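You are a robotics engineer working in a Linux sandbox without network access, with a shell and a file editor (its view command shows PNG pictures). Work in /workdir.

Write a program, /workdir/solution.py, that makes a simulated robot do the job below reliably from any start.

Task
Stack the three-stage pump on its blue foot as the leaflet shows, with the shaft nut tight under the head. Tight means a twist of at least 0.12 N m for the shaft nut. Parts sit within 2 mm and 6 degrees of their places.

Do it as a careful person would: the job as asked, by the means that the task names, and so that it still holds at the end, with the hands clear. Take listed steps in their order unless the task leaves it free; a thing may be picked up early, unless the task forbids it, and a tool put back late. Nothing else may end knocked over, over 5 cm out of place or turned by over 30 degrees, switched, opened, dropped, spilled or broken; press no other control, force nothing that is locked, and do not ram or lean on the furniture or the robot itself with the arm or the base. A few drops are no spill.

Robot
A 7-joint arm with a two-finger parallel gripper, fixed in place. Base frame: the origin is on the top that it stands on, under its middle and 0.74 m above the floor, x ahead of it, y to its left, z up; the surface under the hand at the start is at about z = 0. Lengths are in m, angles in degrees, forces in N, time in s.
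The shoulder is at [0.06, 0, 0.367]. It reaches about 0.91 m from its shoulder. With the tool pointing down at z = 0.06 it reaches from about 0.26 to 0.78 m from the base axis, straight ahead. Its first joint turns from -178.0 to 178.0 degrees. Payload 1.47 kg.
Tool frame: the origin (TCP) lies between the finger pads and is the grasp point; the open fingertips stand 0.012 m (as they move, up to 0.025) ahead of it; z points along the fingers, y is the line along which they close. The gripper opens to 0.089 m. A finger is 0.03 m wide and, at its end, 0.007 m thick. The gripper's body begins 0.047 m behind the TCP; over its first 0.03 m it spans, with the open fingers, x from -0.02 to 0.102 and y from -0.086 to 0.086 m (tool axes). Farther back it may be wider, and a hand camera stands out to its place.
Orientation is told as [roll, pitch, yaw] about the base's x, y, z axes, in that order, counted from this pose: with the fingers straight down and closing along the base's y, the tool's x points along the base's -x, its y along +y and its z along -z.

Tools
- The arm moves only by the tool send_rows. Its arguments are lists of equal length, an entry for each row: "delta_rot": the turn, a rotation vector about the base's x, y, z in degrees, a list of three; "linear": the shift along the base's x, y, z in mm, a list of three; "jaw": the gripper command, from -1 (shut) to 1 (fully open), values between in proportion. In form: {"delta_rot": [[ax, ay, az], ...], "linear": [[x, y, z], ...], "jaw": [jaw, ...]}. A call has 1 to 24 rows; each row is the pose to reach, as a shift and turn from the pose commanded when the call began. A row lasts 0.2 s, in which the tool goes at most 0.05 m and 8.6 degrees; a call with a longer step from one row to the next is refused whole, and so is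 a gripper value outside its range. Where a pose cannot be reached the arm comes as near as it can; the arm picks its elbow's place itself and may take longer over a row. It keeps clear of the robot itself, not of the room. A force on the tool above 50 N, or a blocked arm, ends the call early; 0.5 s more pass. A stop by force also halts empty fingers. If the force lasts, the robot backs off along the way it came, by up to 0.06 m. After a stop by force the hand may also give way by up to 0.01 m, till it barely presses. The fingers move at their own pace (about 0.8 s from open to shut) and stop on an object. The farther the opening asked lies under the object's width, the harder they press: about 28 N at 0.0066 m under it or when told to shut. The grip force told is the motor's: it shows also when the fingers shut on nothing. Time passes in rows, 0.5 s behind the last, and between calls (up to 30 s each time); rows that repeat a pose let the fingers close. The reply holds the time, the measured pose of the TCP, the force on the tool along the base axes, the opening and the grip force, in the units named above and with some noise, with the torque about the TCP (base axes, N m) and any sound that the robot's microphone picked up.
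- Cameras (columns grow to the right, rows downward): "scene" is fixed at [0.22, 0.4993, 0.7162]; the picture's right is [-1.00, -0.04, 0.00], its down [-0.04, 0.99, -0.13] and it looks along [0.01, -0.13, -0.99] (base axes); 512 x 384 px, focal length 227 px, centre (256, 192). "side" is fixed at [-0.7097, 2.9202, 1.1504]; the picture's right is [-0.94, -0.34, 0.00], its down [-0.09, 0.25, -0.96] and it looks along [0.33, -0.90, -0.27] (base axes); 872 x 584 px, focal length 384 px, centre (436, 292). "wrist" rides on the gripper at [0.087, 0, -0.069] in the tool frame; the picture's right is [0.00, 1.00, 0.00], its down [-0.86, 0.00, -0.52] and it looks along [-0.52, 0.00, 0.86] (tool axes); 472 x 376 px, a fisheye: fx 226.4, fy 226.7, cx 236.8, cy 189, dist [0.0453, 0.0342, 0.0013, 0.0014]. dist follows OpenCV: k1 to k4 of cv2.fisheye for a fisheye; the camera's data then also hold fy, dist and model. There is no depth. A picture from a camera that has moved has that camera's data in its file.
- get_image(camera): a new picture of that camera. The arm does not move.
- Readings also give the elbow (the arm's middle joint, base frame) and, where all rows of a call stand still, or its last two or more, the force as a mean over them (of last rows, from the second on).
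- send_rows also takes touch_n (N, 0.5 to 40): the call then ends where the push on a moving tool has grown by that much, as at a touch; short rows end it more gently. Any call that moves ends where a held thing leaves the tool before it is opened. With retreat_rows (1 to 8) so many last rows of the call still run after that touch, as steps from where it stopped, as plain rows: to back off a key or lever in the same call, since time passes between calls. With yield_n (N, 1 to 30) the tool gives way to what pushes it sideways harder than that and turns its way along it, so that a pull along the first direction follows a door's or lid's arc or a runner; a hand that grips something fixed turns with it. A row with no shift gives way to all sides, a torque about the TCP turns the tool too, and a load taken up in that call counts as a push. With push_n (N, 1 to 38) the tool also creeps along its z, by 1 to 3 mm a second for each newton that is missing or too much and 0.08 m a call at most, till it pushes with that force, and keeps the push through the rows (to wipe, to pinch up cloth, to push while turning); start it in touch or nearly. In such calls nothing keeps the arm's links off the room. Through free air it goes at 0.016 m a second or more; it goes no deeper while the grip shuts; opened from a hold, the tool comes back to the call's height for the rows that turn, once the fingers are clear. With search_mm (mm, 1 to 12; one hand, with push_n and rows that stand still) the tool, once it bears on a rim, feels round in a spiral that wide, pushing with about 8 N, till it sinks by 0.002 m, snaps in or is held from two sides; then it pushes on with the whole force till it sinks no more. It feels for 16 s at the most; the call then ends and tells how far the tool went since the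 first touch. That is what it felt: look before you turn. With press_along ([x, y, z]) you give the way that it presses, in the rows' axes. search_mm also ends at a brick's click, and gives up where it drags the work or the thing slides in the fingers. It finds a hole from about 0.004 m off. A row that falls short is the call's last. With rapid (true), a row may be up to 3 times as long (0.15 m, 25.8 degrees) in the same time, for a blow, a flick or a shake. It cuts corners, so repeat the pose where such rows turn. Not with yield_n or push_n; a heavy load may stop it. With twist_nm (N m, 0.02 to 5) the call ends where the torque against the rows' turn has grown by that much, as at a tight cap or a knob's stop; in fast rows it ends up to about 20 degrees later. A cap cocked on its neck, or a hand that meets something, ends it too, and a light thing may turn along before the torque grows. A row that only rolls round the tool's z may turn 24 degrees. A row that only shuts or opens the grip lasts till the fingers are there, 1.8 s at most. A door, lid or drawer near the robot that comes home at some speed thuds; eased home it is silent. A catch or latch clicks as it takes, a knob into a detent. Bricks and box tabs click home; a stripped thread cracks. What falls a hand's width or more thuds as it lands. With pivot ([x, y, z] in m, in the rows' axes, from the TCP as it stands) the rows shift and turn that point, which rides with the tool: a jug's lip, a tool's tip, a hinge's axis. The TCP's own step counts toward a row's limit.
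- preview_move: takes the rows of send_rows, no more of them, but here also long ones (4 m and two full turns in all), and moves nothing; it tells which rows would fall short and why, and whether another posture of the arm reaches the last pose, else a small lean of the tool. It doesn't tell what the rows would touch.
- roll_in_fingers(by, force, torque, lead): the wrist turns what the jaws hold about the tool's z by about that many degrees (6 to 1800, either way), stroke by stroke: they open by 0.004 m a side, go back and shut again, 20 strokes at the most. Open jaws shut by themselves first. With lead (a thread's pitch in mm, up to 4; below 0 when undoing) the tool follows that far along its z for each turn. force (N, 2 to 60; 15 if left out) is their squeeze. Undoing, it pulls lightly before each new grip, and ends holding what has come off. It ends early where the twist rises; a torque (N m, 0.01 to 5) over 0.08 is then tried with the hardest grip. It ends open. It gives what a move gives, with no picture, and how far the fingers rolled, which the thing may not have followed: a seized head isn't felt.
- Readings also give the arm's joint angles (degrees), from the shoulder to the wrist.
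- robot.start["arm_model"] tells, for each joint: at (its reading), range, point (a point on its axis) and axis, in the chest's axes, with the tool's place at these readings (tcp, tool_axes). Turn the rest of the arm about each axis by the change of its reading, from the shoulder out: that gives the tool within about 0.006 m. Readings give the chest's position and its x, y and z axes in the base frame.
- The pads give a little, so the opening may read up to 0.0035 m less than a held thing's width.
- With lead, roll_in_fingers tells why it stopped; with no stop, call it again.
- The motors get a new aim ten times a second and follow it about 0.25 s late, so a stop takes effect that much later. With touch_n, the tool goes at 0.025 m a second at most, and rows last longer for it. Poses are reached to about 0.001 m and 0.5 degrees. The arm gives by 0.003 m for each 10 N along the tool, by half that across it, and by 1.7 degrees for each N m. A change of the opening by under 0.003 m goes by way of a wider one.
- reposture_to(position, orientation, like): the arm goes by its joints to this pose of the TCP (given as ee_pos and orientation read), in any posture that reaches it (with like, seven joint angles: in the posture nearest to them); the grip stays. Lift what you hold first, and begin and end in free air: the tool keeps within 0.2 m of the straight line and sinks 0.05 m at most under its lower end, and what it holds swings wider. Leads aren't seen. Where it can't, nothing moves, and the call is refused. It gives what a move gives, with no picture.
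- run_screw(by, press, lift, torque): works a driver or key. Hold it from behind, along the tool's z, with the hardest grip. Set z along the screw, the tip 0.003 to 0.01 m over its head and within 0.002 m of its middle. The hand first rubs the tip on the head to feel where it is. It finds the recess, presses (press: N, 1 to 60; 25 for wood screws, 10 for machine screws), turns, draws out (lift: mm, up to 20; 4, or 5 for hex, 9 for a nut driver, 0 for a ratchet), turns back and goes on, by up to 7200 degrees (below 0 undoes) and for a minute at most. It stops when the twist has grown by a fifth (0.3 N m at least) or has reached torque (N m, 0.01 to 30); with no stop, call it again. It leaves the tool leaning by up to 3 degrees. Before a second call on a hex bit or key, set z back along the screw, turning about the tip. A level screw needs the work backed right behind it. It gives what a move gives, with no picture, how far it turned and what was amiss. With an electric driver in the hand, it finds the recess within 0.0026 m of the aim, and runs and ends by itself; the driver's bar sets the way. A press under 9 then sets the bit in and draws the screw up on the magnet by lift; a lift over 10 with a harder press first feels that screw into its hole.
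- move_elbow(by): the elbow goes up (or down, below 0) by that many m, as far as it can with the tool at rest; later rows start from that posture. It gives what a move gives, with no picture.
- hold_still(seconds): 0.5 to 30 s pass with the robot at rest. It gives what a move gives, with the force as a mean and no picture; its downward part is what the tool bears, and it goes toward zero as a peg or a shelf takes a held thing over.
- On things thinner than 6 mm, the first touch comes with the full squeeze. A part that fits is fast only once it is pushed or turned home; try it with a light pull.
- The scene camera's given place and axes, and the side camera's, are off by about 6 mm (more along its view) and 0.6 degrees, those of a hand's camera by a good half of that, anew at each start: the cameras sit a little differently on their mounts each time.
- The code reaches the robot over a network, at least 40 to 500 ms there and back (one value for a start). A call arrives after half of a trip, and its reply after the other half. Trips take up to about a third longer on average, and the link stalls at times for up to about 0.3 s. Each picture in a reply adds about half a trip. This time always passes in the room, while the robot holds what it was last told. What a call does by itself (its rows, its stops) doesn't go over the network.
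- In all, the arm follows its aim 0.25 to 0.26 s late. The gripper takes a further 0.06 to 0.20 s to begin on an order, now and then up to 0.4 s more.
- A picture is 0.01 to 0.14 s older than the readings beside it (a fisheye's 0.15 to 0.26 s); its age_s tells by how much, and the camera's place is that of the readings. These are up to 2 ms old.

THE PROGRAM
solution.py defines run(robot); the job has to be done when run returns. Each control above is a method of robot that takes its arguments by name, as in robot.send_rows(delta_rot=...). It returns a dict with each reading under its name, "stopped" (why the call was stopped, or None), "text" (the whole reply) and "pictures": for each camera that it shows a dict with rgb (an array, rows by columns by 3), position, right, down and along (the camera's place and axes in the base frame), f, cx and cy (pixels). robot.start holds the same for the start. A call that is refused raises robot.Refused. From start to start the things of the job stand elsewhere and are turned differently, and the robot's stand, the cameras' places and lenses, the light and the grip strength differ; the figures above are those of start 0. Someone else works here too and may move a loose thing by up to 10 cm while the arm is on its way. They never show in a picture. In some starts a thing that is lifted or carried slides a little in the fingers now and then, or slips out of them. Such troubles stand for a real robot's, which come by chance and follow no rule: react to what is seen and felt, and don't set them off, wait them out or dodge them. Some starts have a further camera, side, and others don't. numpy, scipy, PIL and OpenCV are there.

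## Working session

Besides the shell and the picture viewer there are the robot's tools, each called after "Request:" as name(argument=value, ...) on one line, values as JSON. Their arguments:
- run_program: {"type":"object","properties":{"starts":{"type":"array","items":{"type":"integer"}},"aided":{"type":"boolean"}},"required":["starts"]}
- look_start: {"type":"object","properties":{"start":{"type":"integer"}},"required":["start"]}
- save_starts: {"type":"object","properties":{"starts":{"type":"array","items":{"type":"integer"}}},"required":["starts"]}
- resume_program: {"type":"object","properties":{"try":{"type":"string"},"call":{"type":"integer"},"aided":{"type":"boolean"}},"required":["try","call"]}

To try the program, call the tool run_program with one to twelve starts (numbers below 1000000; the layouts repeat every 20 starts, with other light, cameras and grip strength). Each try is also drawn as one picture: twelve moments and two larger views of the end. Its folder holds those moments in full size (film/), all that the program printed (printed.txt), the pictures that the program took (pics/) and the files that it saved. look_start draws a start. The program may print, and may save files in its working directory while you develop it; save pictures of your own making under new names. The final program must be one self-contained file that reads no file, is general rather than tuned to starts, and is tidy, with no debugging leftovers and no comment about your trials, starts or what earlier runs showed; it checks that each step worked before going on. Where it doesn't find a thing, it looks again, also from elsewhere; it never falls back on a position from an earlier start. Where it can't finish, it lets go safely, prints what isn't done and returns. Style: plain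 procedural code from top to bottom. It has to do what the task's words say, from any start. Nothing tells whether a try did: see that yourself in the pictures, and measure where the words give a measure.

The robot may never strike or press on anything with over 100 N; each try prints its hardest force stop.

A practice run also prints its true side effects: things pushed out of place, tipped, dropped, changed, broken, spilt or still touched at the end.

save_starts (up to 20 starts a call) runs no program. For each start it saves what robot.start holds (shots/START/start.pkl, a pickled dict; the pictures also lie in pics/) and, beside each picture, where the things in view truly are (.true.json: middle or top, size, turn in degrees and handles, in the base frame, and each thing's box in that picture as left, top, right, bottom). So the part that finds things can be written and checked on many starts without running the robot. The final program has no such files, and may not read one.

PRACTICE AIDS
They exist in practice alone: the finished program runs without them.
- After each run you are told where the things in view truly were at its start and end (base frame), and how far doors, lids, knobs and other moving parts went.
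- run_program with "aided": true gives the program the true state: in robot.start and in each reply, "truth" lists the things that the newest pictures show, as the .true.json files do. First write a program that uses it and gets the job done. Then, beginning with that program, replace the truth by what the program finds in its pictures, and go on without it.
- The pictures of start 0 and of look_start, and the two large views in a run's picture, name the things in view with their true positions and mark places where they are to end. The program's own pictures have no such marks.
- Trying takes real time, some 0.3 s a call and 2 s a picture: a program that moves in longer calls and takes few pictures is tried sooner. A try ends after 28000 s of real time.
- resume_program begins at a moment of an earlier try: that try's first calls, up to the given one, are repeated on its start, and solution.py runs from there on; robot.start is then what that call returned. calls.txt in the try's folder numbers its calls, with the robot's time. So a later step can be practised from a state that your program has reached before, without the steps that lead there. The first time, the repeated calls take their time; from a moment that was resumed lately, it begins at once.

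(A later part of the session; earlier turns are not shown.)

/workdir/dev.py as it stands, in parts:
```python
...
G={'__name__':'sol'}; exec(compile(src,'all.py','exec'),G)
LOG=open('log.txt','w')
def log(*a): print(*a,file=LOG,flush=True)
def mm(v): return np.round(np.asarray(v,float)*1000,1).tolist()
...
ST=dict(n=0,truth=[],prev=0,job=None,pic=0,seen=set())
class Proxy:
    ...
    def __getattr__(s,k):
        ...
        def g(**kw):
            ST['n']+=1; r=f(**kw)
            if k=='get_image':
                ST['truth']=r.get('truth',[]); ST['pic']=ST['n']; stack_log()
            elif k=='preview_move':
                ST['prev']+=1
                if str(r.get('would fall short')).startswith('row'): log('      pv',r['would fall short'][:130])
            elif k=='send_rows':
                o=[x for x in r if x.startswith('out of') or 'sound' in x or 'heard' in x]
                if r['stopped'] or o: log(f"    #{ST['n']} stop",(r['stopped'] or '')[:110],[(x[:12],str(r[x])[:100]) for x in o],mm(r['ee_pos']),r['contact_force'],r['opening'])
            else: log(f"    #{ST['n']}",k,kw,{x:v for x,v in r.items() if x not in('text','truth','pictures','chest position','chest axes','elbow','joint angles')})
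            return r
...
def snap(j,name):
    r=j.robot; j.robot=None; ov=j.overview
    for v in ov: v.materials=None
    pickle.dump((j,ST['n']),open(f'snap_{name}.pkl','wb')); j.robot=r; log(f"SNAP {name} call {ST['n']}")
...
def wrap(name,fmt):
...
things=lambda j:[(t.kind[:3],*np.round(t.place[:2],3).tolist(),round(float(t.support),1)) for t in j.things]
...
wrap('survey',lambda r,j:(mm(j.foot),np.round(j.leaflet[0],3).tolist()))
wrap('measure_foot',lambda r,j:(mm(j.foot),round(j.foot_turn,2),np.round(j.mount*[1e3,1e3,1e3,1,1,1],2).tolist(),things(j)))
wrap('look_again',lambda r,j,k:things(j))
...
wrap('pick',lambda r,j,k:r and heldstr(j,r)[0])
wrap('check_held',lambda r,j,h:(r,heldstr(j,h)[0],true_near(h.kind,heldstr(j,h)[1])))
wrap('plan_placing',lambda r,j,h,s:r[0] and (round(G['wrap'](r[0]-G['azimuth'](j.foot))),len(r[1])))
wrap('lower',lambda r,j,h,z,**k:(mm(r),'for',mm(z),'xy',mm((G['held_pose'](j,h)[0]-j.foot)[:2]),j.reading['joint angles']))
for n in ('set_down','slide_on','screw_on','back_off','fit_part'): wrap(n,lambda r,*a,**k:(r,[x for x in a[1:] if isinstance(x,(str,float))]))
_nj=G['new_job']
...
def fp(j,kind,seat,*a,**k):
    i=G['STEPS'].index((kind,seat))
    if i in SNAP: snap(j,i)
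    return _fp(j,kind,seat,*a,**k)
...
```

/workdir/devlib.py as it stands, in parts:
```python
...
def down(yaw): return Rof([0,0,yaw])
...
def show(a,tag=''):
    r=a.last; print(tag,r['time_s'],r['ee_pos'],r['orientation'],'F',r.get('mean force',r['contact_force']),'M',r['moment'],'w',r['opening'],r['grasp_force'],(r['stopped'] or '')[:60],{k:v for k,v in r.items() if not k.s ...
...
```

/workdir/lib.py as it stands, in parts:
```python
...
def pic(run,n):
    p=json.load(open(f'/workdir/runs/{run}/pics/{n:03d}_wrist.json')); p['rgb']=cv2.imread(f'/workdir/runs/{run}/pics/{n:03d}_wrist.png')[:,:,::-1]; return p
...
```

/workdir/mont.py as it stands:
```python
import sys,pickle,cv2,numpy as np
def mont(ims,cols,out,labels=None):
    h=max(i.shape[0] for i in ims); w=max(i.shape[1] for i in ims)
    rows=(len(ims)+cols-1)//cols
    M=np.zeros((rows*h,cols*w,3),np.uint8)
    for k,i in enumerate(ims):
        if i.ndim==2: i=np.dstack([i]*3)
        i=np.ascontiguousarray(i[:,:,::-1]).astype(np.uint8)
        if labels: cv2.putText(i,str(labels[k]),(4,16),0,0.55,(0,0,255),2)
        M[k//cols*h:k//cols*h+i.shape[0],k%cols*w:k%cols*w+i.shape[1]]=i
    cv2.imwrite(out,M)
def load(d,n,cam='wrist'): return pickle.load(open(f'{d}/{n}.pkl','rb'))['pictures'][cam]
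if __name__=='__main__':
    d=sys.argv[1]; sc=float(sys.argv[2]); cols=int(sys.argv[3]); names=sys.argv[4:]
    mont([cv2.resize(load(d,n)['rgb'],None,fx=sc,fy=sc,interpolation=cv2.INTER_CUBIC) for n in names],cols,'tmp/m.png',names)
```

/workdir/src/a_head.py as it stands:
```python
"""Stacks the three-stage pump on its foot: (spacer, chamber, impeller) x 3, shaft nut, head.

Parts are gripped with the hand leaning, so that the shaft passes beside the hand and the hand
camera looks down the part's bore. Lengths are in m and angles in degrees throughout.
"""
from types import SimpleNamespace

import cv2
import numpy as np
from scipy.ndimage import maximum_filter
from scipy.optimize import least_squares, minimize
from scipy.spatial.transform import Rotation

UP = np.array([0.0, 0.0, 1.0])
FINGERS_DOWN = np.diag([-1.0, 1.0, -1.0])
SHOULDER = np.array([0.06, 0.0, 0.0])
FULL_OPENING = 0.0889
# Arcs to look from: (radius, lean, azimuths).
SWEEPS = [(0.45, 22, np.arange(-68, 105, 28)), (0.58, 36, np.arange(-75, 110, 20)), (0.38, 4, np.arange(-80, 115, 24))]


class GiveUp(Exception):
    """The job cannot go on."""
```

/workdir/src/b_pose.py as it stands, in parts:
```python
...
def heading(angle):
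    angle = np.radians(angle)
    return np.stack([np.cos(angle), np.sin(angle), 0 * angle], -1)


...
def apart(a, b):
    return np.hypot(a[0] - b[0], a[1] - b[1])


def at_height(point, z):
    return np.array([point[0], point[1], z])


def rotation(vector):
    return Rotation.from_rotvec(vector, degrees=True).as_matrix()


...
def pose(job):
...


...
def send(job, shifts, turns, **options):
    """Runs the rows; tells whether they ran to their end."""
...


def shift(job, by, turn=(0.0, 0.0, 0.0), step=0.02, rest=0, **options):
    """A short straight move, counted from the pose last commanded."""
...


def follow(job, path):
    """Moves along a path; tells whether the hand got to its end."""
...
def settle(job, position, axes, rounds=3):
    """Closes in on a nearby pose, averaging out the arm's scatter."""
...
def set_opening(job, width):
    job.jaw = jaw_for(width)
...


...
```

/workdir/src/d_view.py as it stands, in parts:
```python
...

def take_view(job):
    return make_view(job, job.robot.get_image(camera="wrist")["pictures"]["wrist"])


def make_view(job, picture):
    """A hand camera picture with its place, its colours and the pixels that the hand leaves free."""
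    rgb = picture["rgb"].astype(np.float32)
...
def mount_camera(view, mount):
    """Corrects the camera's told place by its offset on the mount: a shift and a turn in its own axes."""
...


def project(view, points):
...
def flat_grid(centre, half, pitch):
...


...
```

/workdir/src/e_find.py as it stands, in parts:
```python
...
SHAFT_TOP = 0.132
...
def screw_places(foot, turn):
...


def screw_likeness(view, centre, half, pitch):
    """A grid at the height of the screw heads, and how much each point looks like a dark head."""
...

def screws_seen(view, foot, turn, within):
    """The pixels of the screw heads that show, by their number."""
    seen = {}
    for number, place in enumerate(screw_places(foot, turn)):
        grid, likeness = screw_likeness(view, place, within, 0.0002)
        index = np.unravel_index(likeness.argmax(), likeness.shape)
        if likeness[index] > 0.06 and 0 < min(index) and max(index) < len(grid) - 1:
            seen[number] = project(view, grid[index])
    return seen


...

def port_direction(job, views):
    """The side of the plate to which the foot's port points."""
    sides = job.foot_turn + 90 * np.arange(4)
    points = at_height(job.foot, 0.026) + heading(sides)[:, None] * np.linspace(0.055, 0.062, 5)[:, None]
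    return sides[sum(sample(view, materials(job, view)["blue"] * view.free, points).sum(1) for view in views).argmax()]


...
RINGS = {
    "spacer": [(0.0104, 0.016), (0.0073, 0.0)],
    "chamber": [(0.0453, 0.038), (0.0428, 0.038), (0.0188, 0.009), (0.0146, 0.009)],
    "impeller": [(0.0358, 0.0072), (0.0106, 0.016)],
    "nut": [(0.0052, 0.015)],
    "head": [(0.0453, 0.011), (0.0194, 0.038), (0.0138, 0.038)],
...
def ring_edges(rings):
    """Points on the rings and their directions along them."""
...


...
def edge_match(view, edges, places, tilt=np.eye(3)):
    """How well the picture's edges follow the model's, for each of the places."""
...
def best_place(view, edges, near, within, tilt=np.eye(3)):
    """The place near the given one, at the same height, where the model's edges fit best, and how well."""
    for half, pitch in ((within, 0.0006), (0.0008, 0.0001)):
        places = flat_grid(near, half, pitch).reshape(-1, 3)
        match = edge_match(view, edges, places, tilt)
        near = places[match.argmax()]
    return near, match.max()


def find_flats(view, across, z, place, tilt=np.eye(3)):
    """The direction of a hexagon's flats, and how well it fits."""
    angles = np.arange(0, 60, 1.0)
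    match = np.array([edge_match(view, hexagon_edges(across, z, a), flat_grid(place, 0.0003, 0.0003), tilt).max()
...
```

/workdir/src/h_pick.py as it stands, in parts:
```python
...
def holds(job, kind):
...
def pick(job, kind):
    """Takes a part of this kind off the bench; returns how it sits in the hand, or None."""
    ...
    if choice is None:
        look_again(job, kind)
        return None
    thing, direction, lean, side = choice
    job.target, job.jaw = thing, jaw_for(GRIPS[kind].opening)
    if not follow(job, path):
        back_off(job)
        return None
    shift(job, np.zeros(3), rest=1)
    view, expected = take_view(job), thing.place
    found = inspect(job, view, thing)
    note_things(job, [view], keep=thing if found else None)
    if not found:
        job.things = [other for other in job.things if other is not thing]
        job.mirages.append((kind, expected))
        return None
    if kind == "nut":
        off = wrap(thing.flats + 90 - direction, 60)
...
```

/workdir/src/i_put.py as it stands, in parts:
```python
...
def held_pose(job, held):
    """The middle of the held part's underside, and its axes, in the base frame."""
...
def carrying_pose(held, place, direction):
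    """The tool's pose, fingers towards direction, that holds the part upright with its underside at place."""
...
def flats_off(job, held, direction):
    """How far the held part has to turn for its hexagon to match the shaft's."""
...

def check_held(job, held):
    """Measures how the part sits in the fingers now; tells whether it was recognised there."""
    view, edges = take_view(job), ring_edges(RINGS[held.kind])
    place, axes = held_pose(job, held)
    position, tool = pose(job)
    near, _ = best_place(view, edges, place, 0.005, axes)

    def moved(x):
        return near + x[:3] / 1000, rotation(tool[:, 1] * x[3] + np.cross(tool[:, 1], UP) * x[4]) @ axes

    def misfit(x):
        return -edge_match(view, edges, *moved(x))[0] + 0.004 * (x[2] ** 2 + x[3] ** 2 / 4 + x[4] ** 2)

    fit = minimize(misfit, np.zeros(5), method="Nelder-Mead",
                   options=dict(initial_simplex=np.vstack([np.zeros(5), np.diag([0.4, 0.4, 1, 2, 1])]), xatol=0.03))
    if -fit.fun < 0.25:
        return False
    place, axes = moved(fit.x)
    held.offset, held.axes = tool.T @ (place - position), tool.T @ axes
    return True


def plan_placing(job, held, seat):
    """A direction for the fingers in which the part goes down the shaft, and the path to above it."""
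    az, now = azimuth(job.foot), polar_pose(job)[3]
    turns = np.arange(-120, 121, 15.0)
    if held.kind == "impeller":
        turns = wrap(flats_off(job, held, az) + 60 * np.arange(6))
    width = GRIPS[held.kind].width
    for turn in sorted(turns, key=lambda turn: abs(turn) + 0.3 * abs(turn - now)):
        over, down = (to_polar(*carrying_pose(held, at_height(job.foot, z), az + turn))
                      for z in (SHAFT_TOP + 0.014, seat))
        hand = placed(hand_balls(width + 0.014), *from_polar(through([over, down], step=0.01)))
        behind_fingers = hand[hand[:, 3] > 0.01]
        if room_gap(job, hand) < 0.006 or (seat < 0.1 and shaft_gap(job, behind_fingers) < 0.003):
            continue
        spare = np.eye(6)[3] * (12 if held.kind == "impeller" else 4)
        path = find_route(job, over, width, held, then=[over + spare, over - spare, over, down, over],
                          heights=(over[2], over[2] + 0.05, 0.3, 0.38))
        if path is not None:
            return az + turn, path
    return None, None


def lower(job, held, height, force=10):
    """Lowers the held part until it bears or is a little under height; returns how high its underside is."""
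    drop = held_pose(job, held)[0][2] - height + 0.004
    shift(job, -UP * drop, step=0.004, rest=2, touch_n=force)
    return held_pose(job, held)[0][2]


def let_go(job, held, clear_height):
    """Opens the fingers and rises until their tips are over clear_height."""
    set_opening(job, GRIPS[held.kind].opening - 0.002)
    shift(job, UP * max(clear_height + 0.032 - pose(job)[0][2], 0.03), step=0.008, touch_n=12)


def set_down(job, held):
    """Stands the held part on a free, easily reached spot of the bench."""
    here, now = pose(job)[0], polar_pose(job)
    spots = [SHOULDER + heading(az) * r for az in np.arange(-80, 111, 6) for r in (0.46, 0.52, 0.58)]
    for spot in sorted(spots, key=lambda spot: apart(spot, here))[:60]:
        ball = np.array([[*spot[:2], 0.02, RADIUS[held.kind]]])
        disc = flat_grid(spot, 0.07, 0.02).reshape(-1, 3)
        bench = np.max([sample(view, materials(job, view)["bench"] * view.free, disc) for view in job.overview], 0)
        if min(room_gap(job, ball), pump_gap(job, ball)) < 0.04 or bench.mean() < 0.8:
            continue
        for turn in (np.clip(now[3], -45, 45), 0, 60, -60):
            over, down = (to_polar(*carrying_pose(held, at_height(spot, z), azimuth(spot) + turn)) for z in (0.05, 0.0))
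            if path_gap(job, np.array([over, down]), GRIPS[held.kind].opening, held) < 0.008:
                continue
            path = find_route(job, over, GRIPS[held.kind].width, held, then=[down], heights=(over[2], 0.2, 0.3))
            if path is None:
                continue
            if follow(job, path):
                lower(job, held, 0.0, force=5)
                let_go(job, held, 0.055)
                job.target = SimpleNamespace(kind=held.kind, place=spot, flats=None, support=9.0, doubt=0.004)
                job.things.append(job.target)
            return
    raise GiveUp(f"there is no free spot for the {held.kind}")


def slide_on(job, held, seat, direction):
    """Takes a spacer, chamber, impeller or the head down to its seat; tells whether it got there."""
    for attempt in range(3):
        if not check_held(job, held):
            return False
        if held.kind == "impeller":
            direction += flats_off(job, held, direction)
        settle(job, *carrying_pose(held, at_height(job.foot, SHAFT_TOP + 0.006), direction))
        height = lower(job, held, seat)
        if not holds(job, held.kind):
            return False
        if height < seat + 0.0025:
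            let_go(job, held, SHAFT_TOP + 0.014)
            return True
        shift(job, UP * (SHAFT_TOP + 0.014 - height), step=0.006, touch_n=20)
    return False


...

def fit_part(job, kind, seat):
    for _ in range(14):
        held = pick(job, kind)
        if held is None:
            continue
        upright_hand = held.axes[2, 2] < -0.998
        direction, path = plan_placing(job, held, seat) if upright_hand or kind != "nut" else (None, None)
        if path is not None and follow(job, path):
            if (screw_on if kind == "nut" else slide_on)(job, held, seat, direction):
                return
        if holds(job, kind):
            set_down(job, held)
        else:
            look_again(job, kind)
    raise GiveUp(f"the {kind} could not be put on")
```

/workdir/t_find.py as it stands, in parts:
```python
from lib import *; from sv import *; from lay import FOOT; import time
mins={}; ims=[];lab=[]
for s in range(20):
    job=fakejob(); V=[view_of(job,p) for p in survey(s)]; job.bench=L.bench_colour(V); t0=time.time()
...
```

```bash
cd /workdir && python3 - <<'E'
s=open('src/a_head.py').read()
s=s.replace("from types import SimpleNamespace\n","import time\nfrom types import SimpleNamespace\n")
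open('src/a_head.py','w').write(s)
s=open('src/d_view.py').read()
s=s.replace('''def take_view(job):
    return make_view(job, job.robot.get_image(camera="wrist")["pictures"]["wrist"])
''','''def take_view(job):
    """Takes a picture once the hand has stood still for longer than a picture's age."""
    time.sleep(0.6)
    job.reading = job.robot.get_image(camera="wrist")
    return make_view(job, job.reading["pictures"]["wrist"])
''')
open('src/d_view.py','w').write(s)
s=open('src/e_find.py').read()
a=s.index('def screws_seen'); b=s.index('def port_direction')
s=s[:a]+'''def marks_seen(job, view, within):
    """The pixels of the screw heads (numbered 0 to 3) and the shaft's tip (4), as far as they show."""
    seen = {}
    for number, place in enumerate(screw_places(job.foot, job.foot_turn)):
        grid, likeness = screw_likeness(view, place, within, 0.0002)
        index = np.unravel_index(likeness.argmax(), likeness.shape)
        if likeness[index] > 0.06 and 0 < min(index) and max(index) < len(grid) - 1:
            seen[number] = project(view, grid[index])
    place, match = best_place(view, ring_edges([(0.004, SHAFT_TOP)]), job.foot, within)
    if match > 0.5:
        seen[4] = project(view, place + UP * SHAFT_TOP)
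    return seen


def fit_foot(job, views):
    """Solves for the foot's place and the camera's mount together; tells whether the pictures agree."""
    for within in (0.008, 0.004, 0.003):
        sightings = [(view, marks_seen(job, view, within)) for view in views]

        def misses(x):
            places = np.vstack([screw_places(x[:2] / 1000, x[2]), at_height(x[:2] / 1000, SHAFT_TOP)])
            out = [x[3:] / [30, 30, 30, 3, 3, 3]]
            for view, seen in sightings:
                mount_camera(view, x[3:] * [0.001, 0.001, 0.001, 1, 1, 1])
                out += [project(view, places[number]) - pixel for number, pixel in seen.items()]
            return np.concatenate(out)

        guess = np.r_[job.foot[:2] * 1000, job.foot_turn, job.mount[:3] * 1000, job.mount[3:]]
        x = least_squares(misses, guess, loss="soft_l1", f_scale=0.3).x
        job.foot, job.foot_turn, job.mount = at_height(x[:2] / 1000, 0.0), x[2], np.r_[x[3:6] / 1000, x[6:]]
        left = np.abs(misses(x)[6:])
    job.dbg = (len(left), np.median(left), np.sqrt(np.mean(left ** 2)))
    return (left < 0.5).sum() >= 28 and np.median(left) < 0.3


'''+s[b:]
open('src/e_find.py','w').write(s)
s=open('dev.py').read()
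s=s.replace("2).tolist(),things(j)))","2).tolist(),np.round(j.dbg,2).tolist(),things(j)))")
s=s.replace("def log(*a): print(*a,file=LOG,flush=True)","def log(*a): print(' '.join(map(str,a)).replace('np.float64','').replace('the force on the tool changed by as much as was asked; the commanded pose now lies on the r','TOUCH').replace('stop stopped in ',''),file=LOG,flush=True)")
open('dev.py','w').write(s)
E
cat > dev_extra.py <<'E'
SNAP=[1]
globals().update({k:G[k] for k in 'pick plan_placing follow check_held settle carrying_pose at_height lower held_pose shift send UP take_view heading let_go pose'.split()})
def state(j,h,tag):
    r=j.robot.hold_still(seconds=0.5) if 0 else j.reading
    f=j.reading.get('mean force'); m=j.reading['moment']
    take_view(j); p,A=held_pose(j,h)
    t=[t for t in ST['truth'] if t['name']=='stage chamber' and np.hypot(*(t['centre'][:2]-j.foot[:2]))<0.03]
    log('EXP',tag,'est',mm(p-j.foot),'F',j.reading['contact_force'],'M',j.reading['moment'],'true',[(mm(x['centre']-j.foot),x['tilt']) for x in t])
def exp(j,kind,seat):
    if kind!='chamber': return fp(j,kind,seat)
    snap(j,1)
    h=None
    while h is None: h=pick(j,kind)
    d,path=plan_placing(j,h,seat); follow(j,path); check_held(j,h)
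    side=np.sign(h.offset[1]); far=pose(j)[1][:,1]*side; fore=heading(d)
    settle(j,*carrying_pose(h,at_height(j.foot,0.138),d)); shift(j,-UP*0.09,step=0.004,touch_n=10)
    for a,b in [(0,0),(1,0),(2,0),(-1,0),(-2,0),(0,1),(0,2),(0,-1),(0,-2),(3,0),(-3,0)]:
        check_held(j,h)
        settle(j,*carrying_pose(h,at_height(j.foot+far*a/1000+fore*b/1000,0.042),d),rounds=4)
        lower(j,h,seat); state(j,h,f'far {a} fore {b} touch')
        c=j.foot-held_pose(j,h)[0]; c[2]=0
        ang=np.arange(1,23)*45; rad=np.interp(np.arange(1,23),[0,2,16,21],[0,2.0,2.0,0])/1000
        S=heading(ang)*rad[:,None]; S=np.vstack([S,S[-1:],S[-1:]])
        send(j,S,S*0,push_n=5,press_along=[0,0,-1]); state(j,h,'   wiggled')
        shift(j,UP*(0.046-held_pose(j,h)[0][2]),step=0.005)
    raise G['GiveUp']('exp')
G['fit_part']=exp
E
```

```text
(no output)
```

Request:
run_program(starts=[9], aided=true)

```text
start 9: the program crashed; ended at 6 s after 2 calls; force stops 0; side effects: none; picture: runs/014_start9/film.png
truly, at the start (base frame, m): shaft spacer middle [0.549, 0.264, 0.008], turned -108.0 degrees; stage chamber middle [0.301, 0.407, 0.019], turned 6.0 degrees; stage impeller middle [0.446, 0.16, 0.008], turned -33.0 degrees; shaft spacer middle [0.556, 0.363, 0.008], turned 119.0 degrees; stage chamber middle [0.142, 0.381, 0.019], turned 97.0 degrees; stage impeller middle [0.648, 0.506, 0.008], turned -132.0 degrees; shaft spacer middle [0.325, 0.196, 0.008], turned -65.0 degrees; stage chamber middle [0.195, 0.26, 0.019], turned 0.0 degrees; stage impeller middle [0.754, 0.401, 0.008], turned 98.0 degrees; pump head middle [0.67, 0.269, 0.019], turned 52.0 degrees; shaft nut middle [0.379, 0.43, 0.008], turned -106.0 degrees; leaflet middle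 [0.341, 0.628, 0.133], turned 5.0 degrees
truly, at the end (base frame, m): shaft spacer middle [0.549, 0.264, 0.008], turned -108.0 degrees; stage chamber middle [0.301, 0.407, 0.019], turned 6.0 degrees; stage impeller middle [0.446, 0.16, 0.008], turned -33.0 degrees; shaft spacer middle [0.556, 0.363, 0.008], turned 119.0 degrees; stage chamber middle [0.142, 0.381, 0.019], turned 97.0 degrees; stage impeller middle [0.648, 0.506, 0.008], turned -132.0 degrees; shaft spacer middle [0.325, 0.196, 0.008], turned -65.0 degrees; stage chamber middle [0.195, 0.26, 0.019], turned 0.0 degrees; stage impeller middle [0.754, 0.401, 0.008], turned 98.0 degrees; pump head middle [0.67, 0.269, 0.019], turned 52.0 degrees; shaft nut middle [0.379, 0.43, 0.008], turned -106.0 degrees
Traceback (most recent call last):
  File "<string>", line 81, in run
  File "all.py", line 1127, in run
    survey(job)
    ~~~~~~^^^^^
  File "<string>", line 47, in g
  File "all.py", line 739, in survey
    views += sweep(job, reach, lean, azimuths)
             ~~~~~^^^^^^^^^^^^^^^^^^^^^^^^^^^^
  File "all.py", line 731, in sweep
    views.append(take_view(job))
                 ~~~~~~~~~^^^^^
  File "all.py", line 219, in take_view
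    return make_view(job, job.reading["pictures"]["wrist"])
  File "all.py", line 229, in make_view
    tool=pose(job), opening=job.reading["opening"], materials=None,
         ~~~~^^^^^
  File "all.py", line 104, in pose
    return np.array(job.reading["ee_pos"]), tool_axes(job.reading["orientation"])
                    ~~~~~~~~~~~^^^^^^^^^^
KeyError: 'ee_pos'
```

```bash
cd /workdir && grep -v -e plan_ -e lower -e TOUCH -e STACK runs/014_start9/log.txt | cut -c1-190
```

```text
(no output)
```

```bash
cd /workdir && python3 - <<'E'
s=open('src/a_head.py').read()
s=s.replace("import time\n","")
open('src/a_head.py','w').write(s)
s=open('src/d_view.py').read()
s=s.replace('''    time.sleep(0.6)
    job.reading = job.robot.get_image(camera="wrist")
    return make_view(job, job.reading["pictures"]["wrist"])
''','''    job.reading = job.robot.hold_still(seconds=0.5)
    return make_view(job, job.robot.get_image(camera="wrist")["pictures"]["wrist"])
''')
open('src/d_view.py','w').write(s)
s=open('src/h_pick.py').read()
s=s.replace("    shift(job, np.zeros(3), rest=1)\n    view, expected","    view, expected")
open('src/h_pick.py','w').write(s)
s=open('dev.py').read()
s=s.replace("            else: log(f\"    #{ST['n']}\",k,kw","            elif k!='hold_still': log(f\"    #{ST['n']}\",k,kw")
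s=s.replace("'elbow','joint angles')})","'elbow','joint angles','orientation','time_s','contact_force')})")
open('dev.py','w').write(s)
E
sed -i "s/'F',j.reading\['contact_force'\]/'F',j.reading['mean force']/" dev_extra.py
```

```text
(no output)
```

Request:
run_program(starts=[9], aided=true)

```text
start 9: the program ran to its end; ended at 352 s after 227 calls; force stops 0; side effects: sp chamber0 is still touched; picture: runs/015_start9/film.png
truly, at the start (base frame, m): shaft spacer middle [0.549, 0.264, 0.008], turned -108.0 degrees; stage chamber middle [0.301, 0.407, 0.019], turned 6.0 degrees; stage impeller middle [0.446, 0.16, 0.008], turned -33.0 degrees; shaft spacer middle [0.556, 0.363, 0.008], turned 119.0 degrees; stage chamber middle [0.142, 0.381, 0.019], turned 97.0 degrees; stage impeller middle [0.648, 0.506, 0.008], turned -132.0 degrees; shaft spacer middle [0.325, 0.196, 0.008], turned -65.0 degrees; stage chamber middle [0.195, 0.26, 0.019], turned 0.0 degrees; stage impeller middle [0.754, 0.401, 0.008], turned 98.0 degrees; pump head middle [0.67, 0.269, 0.019], turned 52.0 degrees; shaft nut middle [0.379, 0.43, 0.008], turned -106.0 degrees; leaflet middle [0.341, 0.628, 0.133], turned 5.0 degrees
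truly, at the end (base frame, m): shaft spacer middle [0.435, 0.329, 0.031], turned -93.0 degrees; stage chamber middle [0.433, 0.333, 0.064], turned -14.0 degrees; stage impeller middle [0.446, 0.16, 0.008], turned -33.0 degrees; shaft spacer middle [0.556, 0.363, 0.008], turned 119.0 degrees; stage chamber middle [0.142, 0.381, 0.019], turned 97.0 degrees; stage impeller middle [0.648, 0.506, 0.008], turned -132.0 degrees; stage chamber middle [0.195, 0.26, 0.019], turned 0.0 degrees; stage impeller middle [0.754, 0.401, 0.008], turned 98.0 degrees; pump head middle [0.67, 0.269, 0.019], turned 52.0 degrees; shaft nut middle [0.379, 0.43, 0.008], turned -106.0 degrees; leaflet middle [0.341, 0.628, 0.133], turned 5.0 degrees
Stopped: exp. Not put on: chamber, impeller, spacer, chamber, impeller, spacer, chamber, impeller, nut, head.
calls 227 previews 11
```

```bash
cd /workdir && grep -v -e plan_ -e lower -e TOUCH -e STACK runs/015_start9/log.txt | cut -c1-170
```

```text
#34 t55 survey [4.1s] ([437.8, 327.0, 0.0], [0.069, -0.863, 0.5, 0.442])
#50 t76 measure_foot [5.1s] ([435.3, 330.0, 0.0], (0.07), [-4.62, 0.33, 4.83, 0.13, 0.28, -0.12], [40.0, 0.23, 0.26], [('imp', 0.446, 0.161, 10.7), ('cha', 0.295, 0.408, 
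#54 t86 inspect [0.1s] (True, [548.6, 263.8], None, 'TRUE [549.0, 264.0, 8.0] yaw -108.0 tilt 0', [-23.2, 48.8, 46.0, 122.3, -142.8, 24.8, 111.6])
#61 t98 pick [0.4s] off [-14.9, 0.0, 28.9] centre [548.6, 264.0, 56.6] tiltvec [0.2, 0.4] flats 0.3 w 0.0208
#65 t102 check_held [0.0s] (True, 'off [-14.0, 0.3, 28.2] centre [434.8, 330.1, 157.2] tiltvec [0.5, 1.5] flats 13.0 w 0.0208', 'TRUE [435.0, 330.0, 156.0] yaw -95.0 tilt
#71 t119 slide_on [0.1s] (True, [0.023, (41.327911840115505)])
#71 t119 fit_part [0.5s] (None, ['spacer', 0.023])
SNAP 1 call 71
#75 t124 inspect [0.2s] (True, [301.1, 406.6], None, 'TRUE [301.0, 407.0, 19.0] yaw 6.0 tilt 0', [-2.1, 42.2, 58.6, 140.8, -142.8, 33.6, 116.1])
#82 t136 pick [0.6s] off [-24.0, 42.8, 39.4] centre [301.0, 407.1, 69.4] tiltvec [-0.4, 0.8] flats 60.0 w 0.0076
#86 t141 check_held [0.1s] (True, 'off [-24.2, 43.2, 38.3] centre [434.5, 325.9, 165.0] tiltvec [-0.9, 0.9] flats 41.3 w 0.0076', 'TRUE [435.0, 326.0, 166.0] yaw -13.0 ti
#92 t151 check_held [0.1s] (True, 'off [-23.7, 43.1, 38.7] centre [435.4, 332.9, 67.8] tiltvec [0.1, -0.0] flats 41.3 w 0.0076', 'TRUE [435.0, 333.0, 68.0] yaw -13.0 tilt
EXP far 0 fore 0 touch est [0.4, 0.7, 29.0] F [0.77, -2.33, 0.58] M [-0.02, 0.02, -0.05] true [([-0.3, 1.0, 48.0], 1)]
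EXP    wiggled est [0.3, 0.7, 29.1] F [0.88, -3.21, 3.43] M [0.01, 0.0, -0.05] true [([-0.3, 1.0, 48.0], 1)]
#105 t170 check_held [0.1s] (True, 'off [-24.0, 42.9, 38.0] centre [433.9, 331.4, 65.2] tiltvec [-0.5, -0.0] flats 41.1 w 0.0071', 'TRUE [434.0, 332.0, 65.0] yaw -14.0 ti
EXP far 1 fore 0 touch est [-0.5, -0.5, 29.5] F [-0.51, 0.16, 0.09] M [0.02, -0.01, -0.01] true [([-0.3, 0.0, 49.0], 3)]
EXP    wiggled est [-0.6, 0.2, 29.4] F [0.17, -0.92, 5.6] M [0.16, -0.02, 0.01] true [([-0.3, 1.0, 48.0], 1)]
#118 t189 check_held [0.1s] (True, 'off [-24.3, 43.1, 38.6] centre [434.7, 329.9, 62.6] tiltvec [-0.1, 0.3] flats 41.3 w 0.0071', 'TRUE [435.0, 330.0, 62.0] yaw -13.0 til
EXP far 2 fore 0 touch est [0.2, -0.3, 28.9] F [0.16, -0.43, 0.03] M [0.05, 0.01, 0.01] true [([-0.3, 0.0, 48.0], 1)]
EXP    wiggled est [-0.5, 0.3, 28.8] F [0.56, -1.7, 3.27] M [0.06, -0.04, -0.07] true [([-0.3, 1.0, 48.0], 1)]
#131 t208 check_held [0.1s] (True, 'off [-24.0, 42.8, 38.7] centre [435.5, 330.9, 63.2] tiltvec [0.1, 0.5] flats 41.8 w 0.0071', 'TRUE [436.0, 331.0, 63.0] yaw -13.0 tilt
EXP far -1 fore 0 touch est [-0.1, 0.0, 28.6] F [-0.16, -0.62, 0.28] M [0.03, 0.01, 0.01] true [([-0.3, 0.0, 47.0], 0)]
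EXP    wiggled est [-0.6, 0.7, 28.8] F [0.77, -0.88, 3.36] M [0.05, 0.02, 0.02] true [([-0.3, 0.0, 47.0], 1)]
#141 t224 check_held [0.1s] (True, 'off [-24.9, 42.9, 39.1] centre [433.8, 329.9, 62.6] tiltvec [-0.2, -0.1] flats 41.3 w 0.0071', 'TRUE [434.0, 330.0, 63.0] yaw -13.0 ti
EXP far -2 fore 0 touch est [-0.9, 0.3, 28.0] F [0.08, -0.63, 0.43] M [0.07, 0.02, -0.03] true [([-0.3, 0.0, 48.0], 1)]
EXP    wiggled est [-0.9, 0.3, 27.9] F [0.7, -1.28, 3.45] M [0.04, -0.01, -0.02] true [([-0.3, 0.0, 48.0], 1)]
#154 t242 check_held [0.1s] (True, 'off [-24.8, 43.0, 39.2] centre [433.8, 329.7, 62.9] tiltvec [0.1, 0.2] flats 41.3 w 0.0071', 'TRUE [434.0, 330.0, 63.0] yaw -13.0 tilt
EXP far 0 fore 1 touch est [0.9, 0.8, 31.6] F [-0.1, -0.65, -1.53] M [0.01, 0.09, -0.05] true [([0.7, 1.0, 51.0], 1)]
EXP    wiggled est [0.4, 1.0, 28.5] F [0.11, -1.51, 2.71] M [-0.01, 0.08, -0.09] true [([-0.3, 1.0, 48.0], 1)]
#166 t260 check_held [0.1s] (True, 'off [-25.3, 43.3, 38.3] centre [435.3, 330.2, 62.8] tiltvec [-0.2, 0.1] flats 41.1 w 0.007', 'TRUE [435.0, 331.0, 63.0] yaw -14.0 tilt
EXP far 0 fore 2 touch est [0.9, 0.5, 32.4] F [-1.65, -2.59, 0.22] M [-0.04, 0.03, -0.12] true [([0.7, 1.0, 51.0], 2)]
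EXP    wiggled est [0.4, 0.9, 29.3] F [-3.04, -3.49, 3.43] M [-0.02, -0.02, -0.22] true [([-0.3, 1.0, 48.0], 1)]
#179 t279 check_held [0.1s] (True, 'off [-26.1, 43.3, 38.2] centre [437.0, 333.1, 61.9] tiltvec [1.0, 0.7] flats 41.5 w 0.007', 'TRUE [437.0, 333.0, 62.0] yaw -14.0 tilt 
EXP far 0 fore -1 touch est [0.4, 0.3, 28.6] F [0.17, -0.44, 0.44] M [0.04, 0.05, -0.01] true [([-0.3, 0.0, 47.0], 0)]
EXP    wiggled est [-0.0, 0.4, 28.7] F [0.45, -1.17, 3.08] M [-0.01, 0.02, -0.04] true [([-0.3, 1.0, 47.0], 0)]
#192 t298 check_held [0.1s] (True, 'off [-26.2, 43.5, 38.5] centre [435.2, 330.6, 62.1] tiltvec [-0.2, -0.3] flats 41.4 w 0.007', 'TRUE [435.0, 331.0, 62.0] yaw -14.0 til
EXP far 0 fore -2 touch est [-0.3, -0.3, 28.5] F [-0.6, -0.5, 5.12] M [0.11, 0.02, 0.02] true [([-0.3, 0.0, 47.0], 1)]
EXP    wiggled est [-0.4, -0.4, 28.4] F [1.01, 1.57, 2.76] M [0.17, -0.02, 0.04] true [([-0.3, 0.0, 47.0], 0)]
#205 t317 check_held [0.1s] (True, 'off [-26.4, 43.3, 38.5] centre [433.8, 329.8, 63.5] tiltvec [-0.2, 0.1] flats 41.4 w 0.007', 'TRUE [434.0, 330.0, 63.0] yaw -14.0 tilt
EXP far 3 fore 0 touch est [0.2, -0.9, 25.3] F [-1.84, 2.88, 3.43] M [-0.06, -0.01, 0.07] true [([1.7, -2.0, 50.0], 8)]
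EXP    wiggled est [0.2, -0.9, 25.4] F [-1.82, 4.99, 3.32] M [0.02, 0.03, 0.05] true [([1.7, -2.0, 50.0], 8)]
#216 t334 check_held [0.1s] (True, 'off [-27.0, 43.4, 39.1] centre [436.3, 325.3, 61.5] tiltvec [-0.5, -0.3] flats 41.1 w 0.0063', 'TRUE [437.0, 326.0, 61.0] yaw -14.0 ti
EXP far -3 fore 0 touch est [-1.8, 3.0, 34.5] F [-0.1, 0.19, 0.14] M [0.09, 0.04, 0.0] true [([-1.3, 3.0, 53.0], 1)]
EXP    wiggled est [-0.8, 0.9, 28.6] F [1.3, -3.95, 1.58] M [-0.06, -0.02, -0.07] true [([-0.3, 1.0, 49.0], 2)]
```

```bash
cd /workdir && python3 - <<'E'
s=open('src/e_find.py').read()
s+='''

def fit_pose(view, kind, place, axes, within, rises):
    """The place and axes near the given ones, trying each rise, where a part's edges fit best, and how well."""
    edges = ring_edges(RINGS[kind])
    places = np.vstack([flat_grid(place + UP * rise, within, 0.0007).reshape(-1, 3) for rise in rises])
    match = np.concatenate([edge_match(view, edges, some, axes) for some in np.array_split(places, len(rises))])
    near = places[(match - 8 * abs(places[:, 2] - place[2]).clip(0, 0.005)).argmax()]

    def moved(x):
        return near + x[:3] / 1000, rotation([x[3], x[4], 0.0]) @ axes

    def misfit(x):
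        return -edge_match(view, edges, *moved(x))[0] + 0.002 * (x[2:] ** 2).sum()

    fit = minimize(misfit, np.zeros(5), method="Nelder-Mead",
                   options=dict(initial_simplex=np.vstack([np.zeros(5), np.diag([0.4, 0.4, 1, 2, 2])]), xatol=0.03))
    return *moved(fit.x), -fit.fun


'''
s=s.replace("match.max()\n\n\n\n\ndef fit_pose","match.max()\n\n\ndef fit_pose")
open('src/e_find.py','w').write(s)

s=open('src/i_put.py').read()
a=s.index('def check_held'); b=s.index('def plan_placing')
s=s[:a]+'''def check_held(job, held):
    """Measures where the part is between the fingers now; tells whether it was recognised there."""
    view = take_view(job)
    place, axes, match = fit_pose(view, held.kind, *held_pose(job, held), 0.005, np.arange(-0.009, 0.005, 0.0015))
    job.dbg = match
    if match < 0.25:
        return False
    position, tool = pose(job)
    held.offset, held.axes = tool.T @ (place - position), tool.T @ axes
    return True


'''+s[b:]
a=s.index('def lower'); b=s.index('def let_go')
s=s[:a]+'''def held_height(job, held):
    return held_pose(job, held)[0][2]


def lower(job, held, height, step, force):
    """Lowers the held part to height; tells whether it got there without bearing on anything."""
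    return shift(job, UP * (height - held_height(job, held)), step=step, rest=1, touch_n=force)


def wriggle(job, held):
    """Moves the held part in small circles round the shaft under a light push, so that it finds its way down."""
    place, angles = held_pose(job, held)[0], 45.0 * np.arange(24)
    size = np.interp(np.arange(24), [0, 2, 17, 22], [0.4, 1, 1, 0])[:, None]
    reach = 0.002 if held.kind in ("chamber", "head") else 0.0012
    twist = 8.0 * (held.kind == "impeller") * np.sin(np.radians(angles[:, None] * 2 / 3))
    send(job, at_height(job.foot - place, 0.0) + size * reach * heading(angles), size * twist * UP,
         push_n=4, press_along=[0, 0, -1], pivot=(place - pose(job)[0]).tolist())


'''+s[b:]
s=s.replace("lower(job, held, 0.0, force=5)","lower(job, held, -0.004, 0.003, 5)")
a=s.index('def slide_on'); b=s.index('def fit_part')
s=s[:a]+'''def take_down(job, held, seat, direction):
    """Takes the held part down the shaft; tells whether it came to rest about as low as its seat."""
    spigot = held.kind in ("chamber", "head")
    settle(job, *carrying_pose(held, at_height(job.foot, SHAFT_TOP + 0.006), direction))
    for height, step in [(0.108, 0.002)] * (not spigot) + [(seat + 0.009, 0.004)]:
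        for _ in range(3):
            if held_height(job, held) < height + 0.002 or lower(job, held, height, step, 7):
                break
            if not holds(job, held.kind):
                return False
            wriggle(job, held)
        else:
            return False
    if spigot:
        settle(job, *carrying_pose(held, at_height(job.foot, seat + 0.009), direction))
    lower(job, held, seat - 0.003, 0.0012, 4)
    if holds(job, held.kind) and (spigot or held_height(job, held) > seat + 0.002):
        wriggle(job, held)
    return holds(job, held.kind) and held_height(job, held) < seat + 0.006


def is_seated(job, place, axes, seat):
    return apart(place, job.foot) < 0.0018 and place[2] < seat + 0.0018 and axes[2, 2] > np.cos(np.radians(2.5))


def slide_on(job, held, seat, direction):
    """Puts a spacer, chamber, impeller or the head on; tells whether it is seen on its seat with the fingers open."""
    for _ in range(4):
        if not check_held(job, held) or not holds(job, held.kind):
            return False
        if held.kind == "impeller":
            direction += flats_off(job, held, direction)
        if take_down(job, held, seat, direction):
            set_opening(job, GRIPS[held.kind].opening - 0.002)
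            if check_held(job, held) and is_seated(job, *held_pose(job, held), seat):
                let_go(job, held, SHAFT_TOP + 0.014)
                return True
            set_opening(job, 0.0)
        if not holds(job, held.kind):
            return False
        shift(job, UP * (SHAFT_TOP + 0.014 - held_height(job, held)), step=0.006, touch_n=20)
    return False


def screw_on(job, held, seat, direction):
    """Sets the nut on the shaft's thread and runs it down until it is tight."""
    check_held(job, held)
    settle(job, *carrying_pose(held, at_height(job.foot, SHAFT_TOP + 0.004), direction), rounds=4)
    lower(job, held, SHAFT_TOP - 0.007, 0.0012, 4)
    for _ in range(5):
        job.reading = job.robot.roll_in_fingers(by=1800, lead=1.5, torque=0.2)
        if job.reading["stopped"]:
            break
    let_go(job, held, SHAFT_TOP + 0.02)
    return True


'''+s[b:]
open('src/i_put.py','w').write(s)

s=open('dev.py').read()
s=s.replace("wrap('check_held',lambda r,j,h:(r,","wrap('check_held',lambda r,j,h:(r,round(j.dbg,2),")
a=s.index("wrap('lower'"); b=s.index("for n in ('set_down'")
s=s[:a]+"""wrap('lower',lambda r,j,h,z,*a:(r,'for',mm(z),mm(G['held_pose'](j,h)[0]-j.foot)))
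wrap('wriggle',lambda r,j,h:(mm(G['held_pose'](j,h)[0]-j.foot),j.reading['contact_force']))
wrap('settle',lambda r,j,p,A,**k:(mm(G['pose'](j)[0]-p),np.round(G['rotation_vector'](G['pose'](j)[1]@A.T),1).tolist()))
"""+s[b:]
s=s.replace("for n in ('set_down',","for n in ('take_down','set_down',")
open('dev.py','w').write(s)
open('dev_extra.py','w').write("SNAP=[9]\n")
E
cat > t_held.py <<'E'
from lib import *
from mont import mont
run='013_start109'
ims=[]
for n in (61,110,325,335,346,350,376,387):
    p=pic(run,n); ims.append(cv2.resize(p['rgb'][90:310,117:357],None,fx=1.3,fy=1.3,interpolation=cv2.INTER_CUBIC))
mont(ims,4,'tmp/m.png')
E
python3 t_held.py
```

```text
(no output)
```

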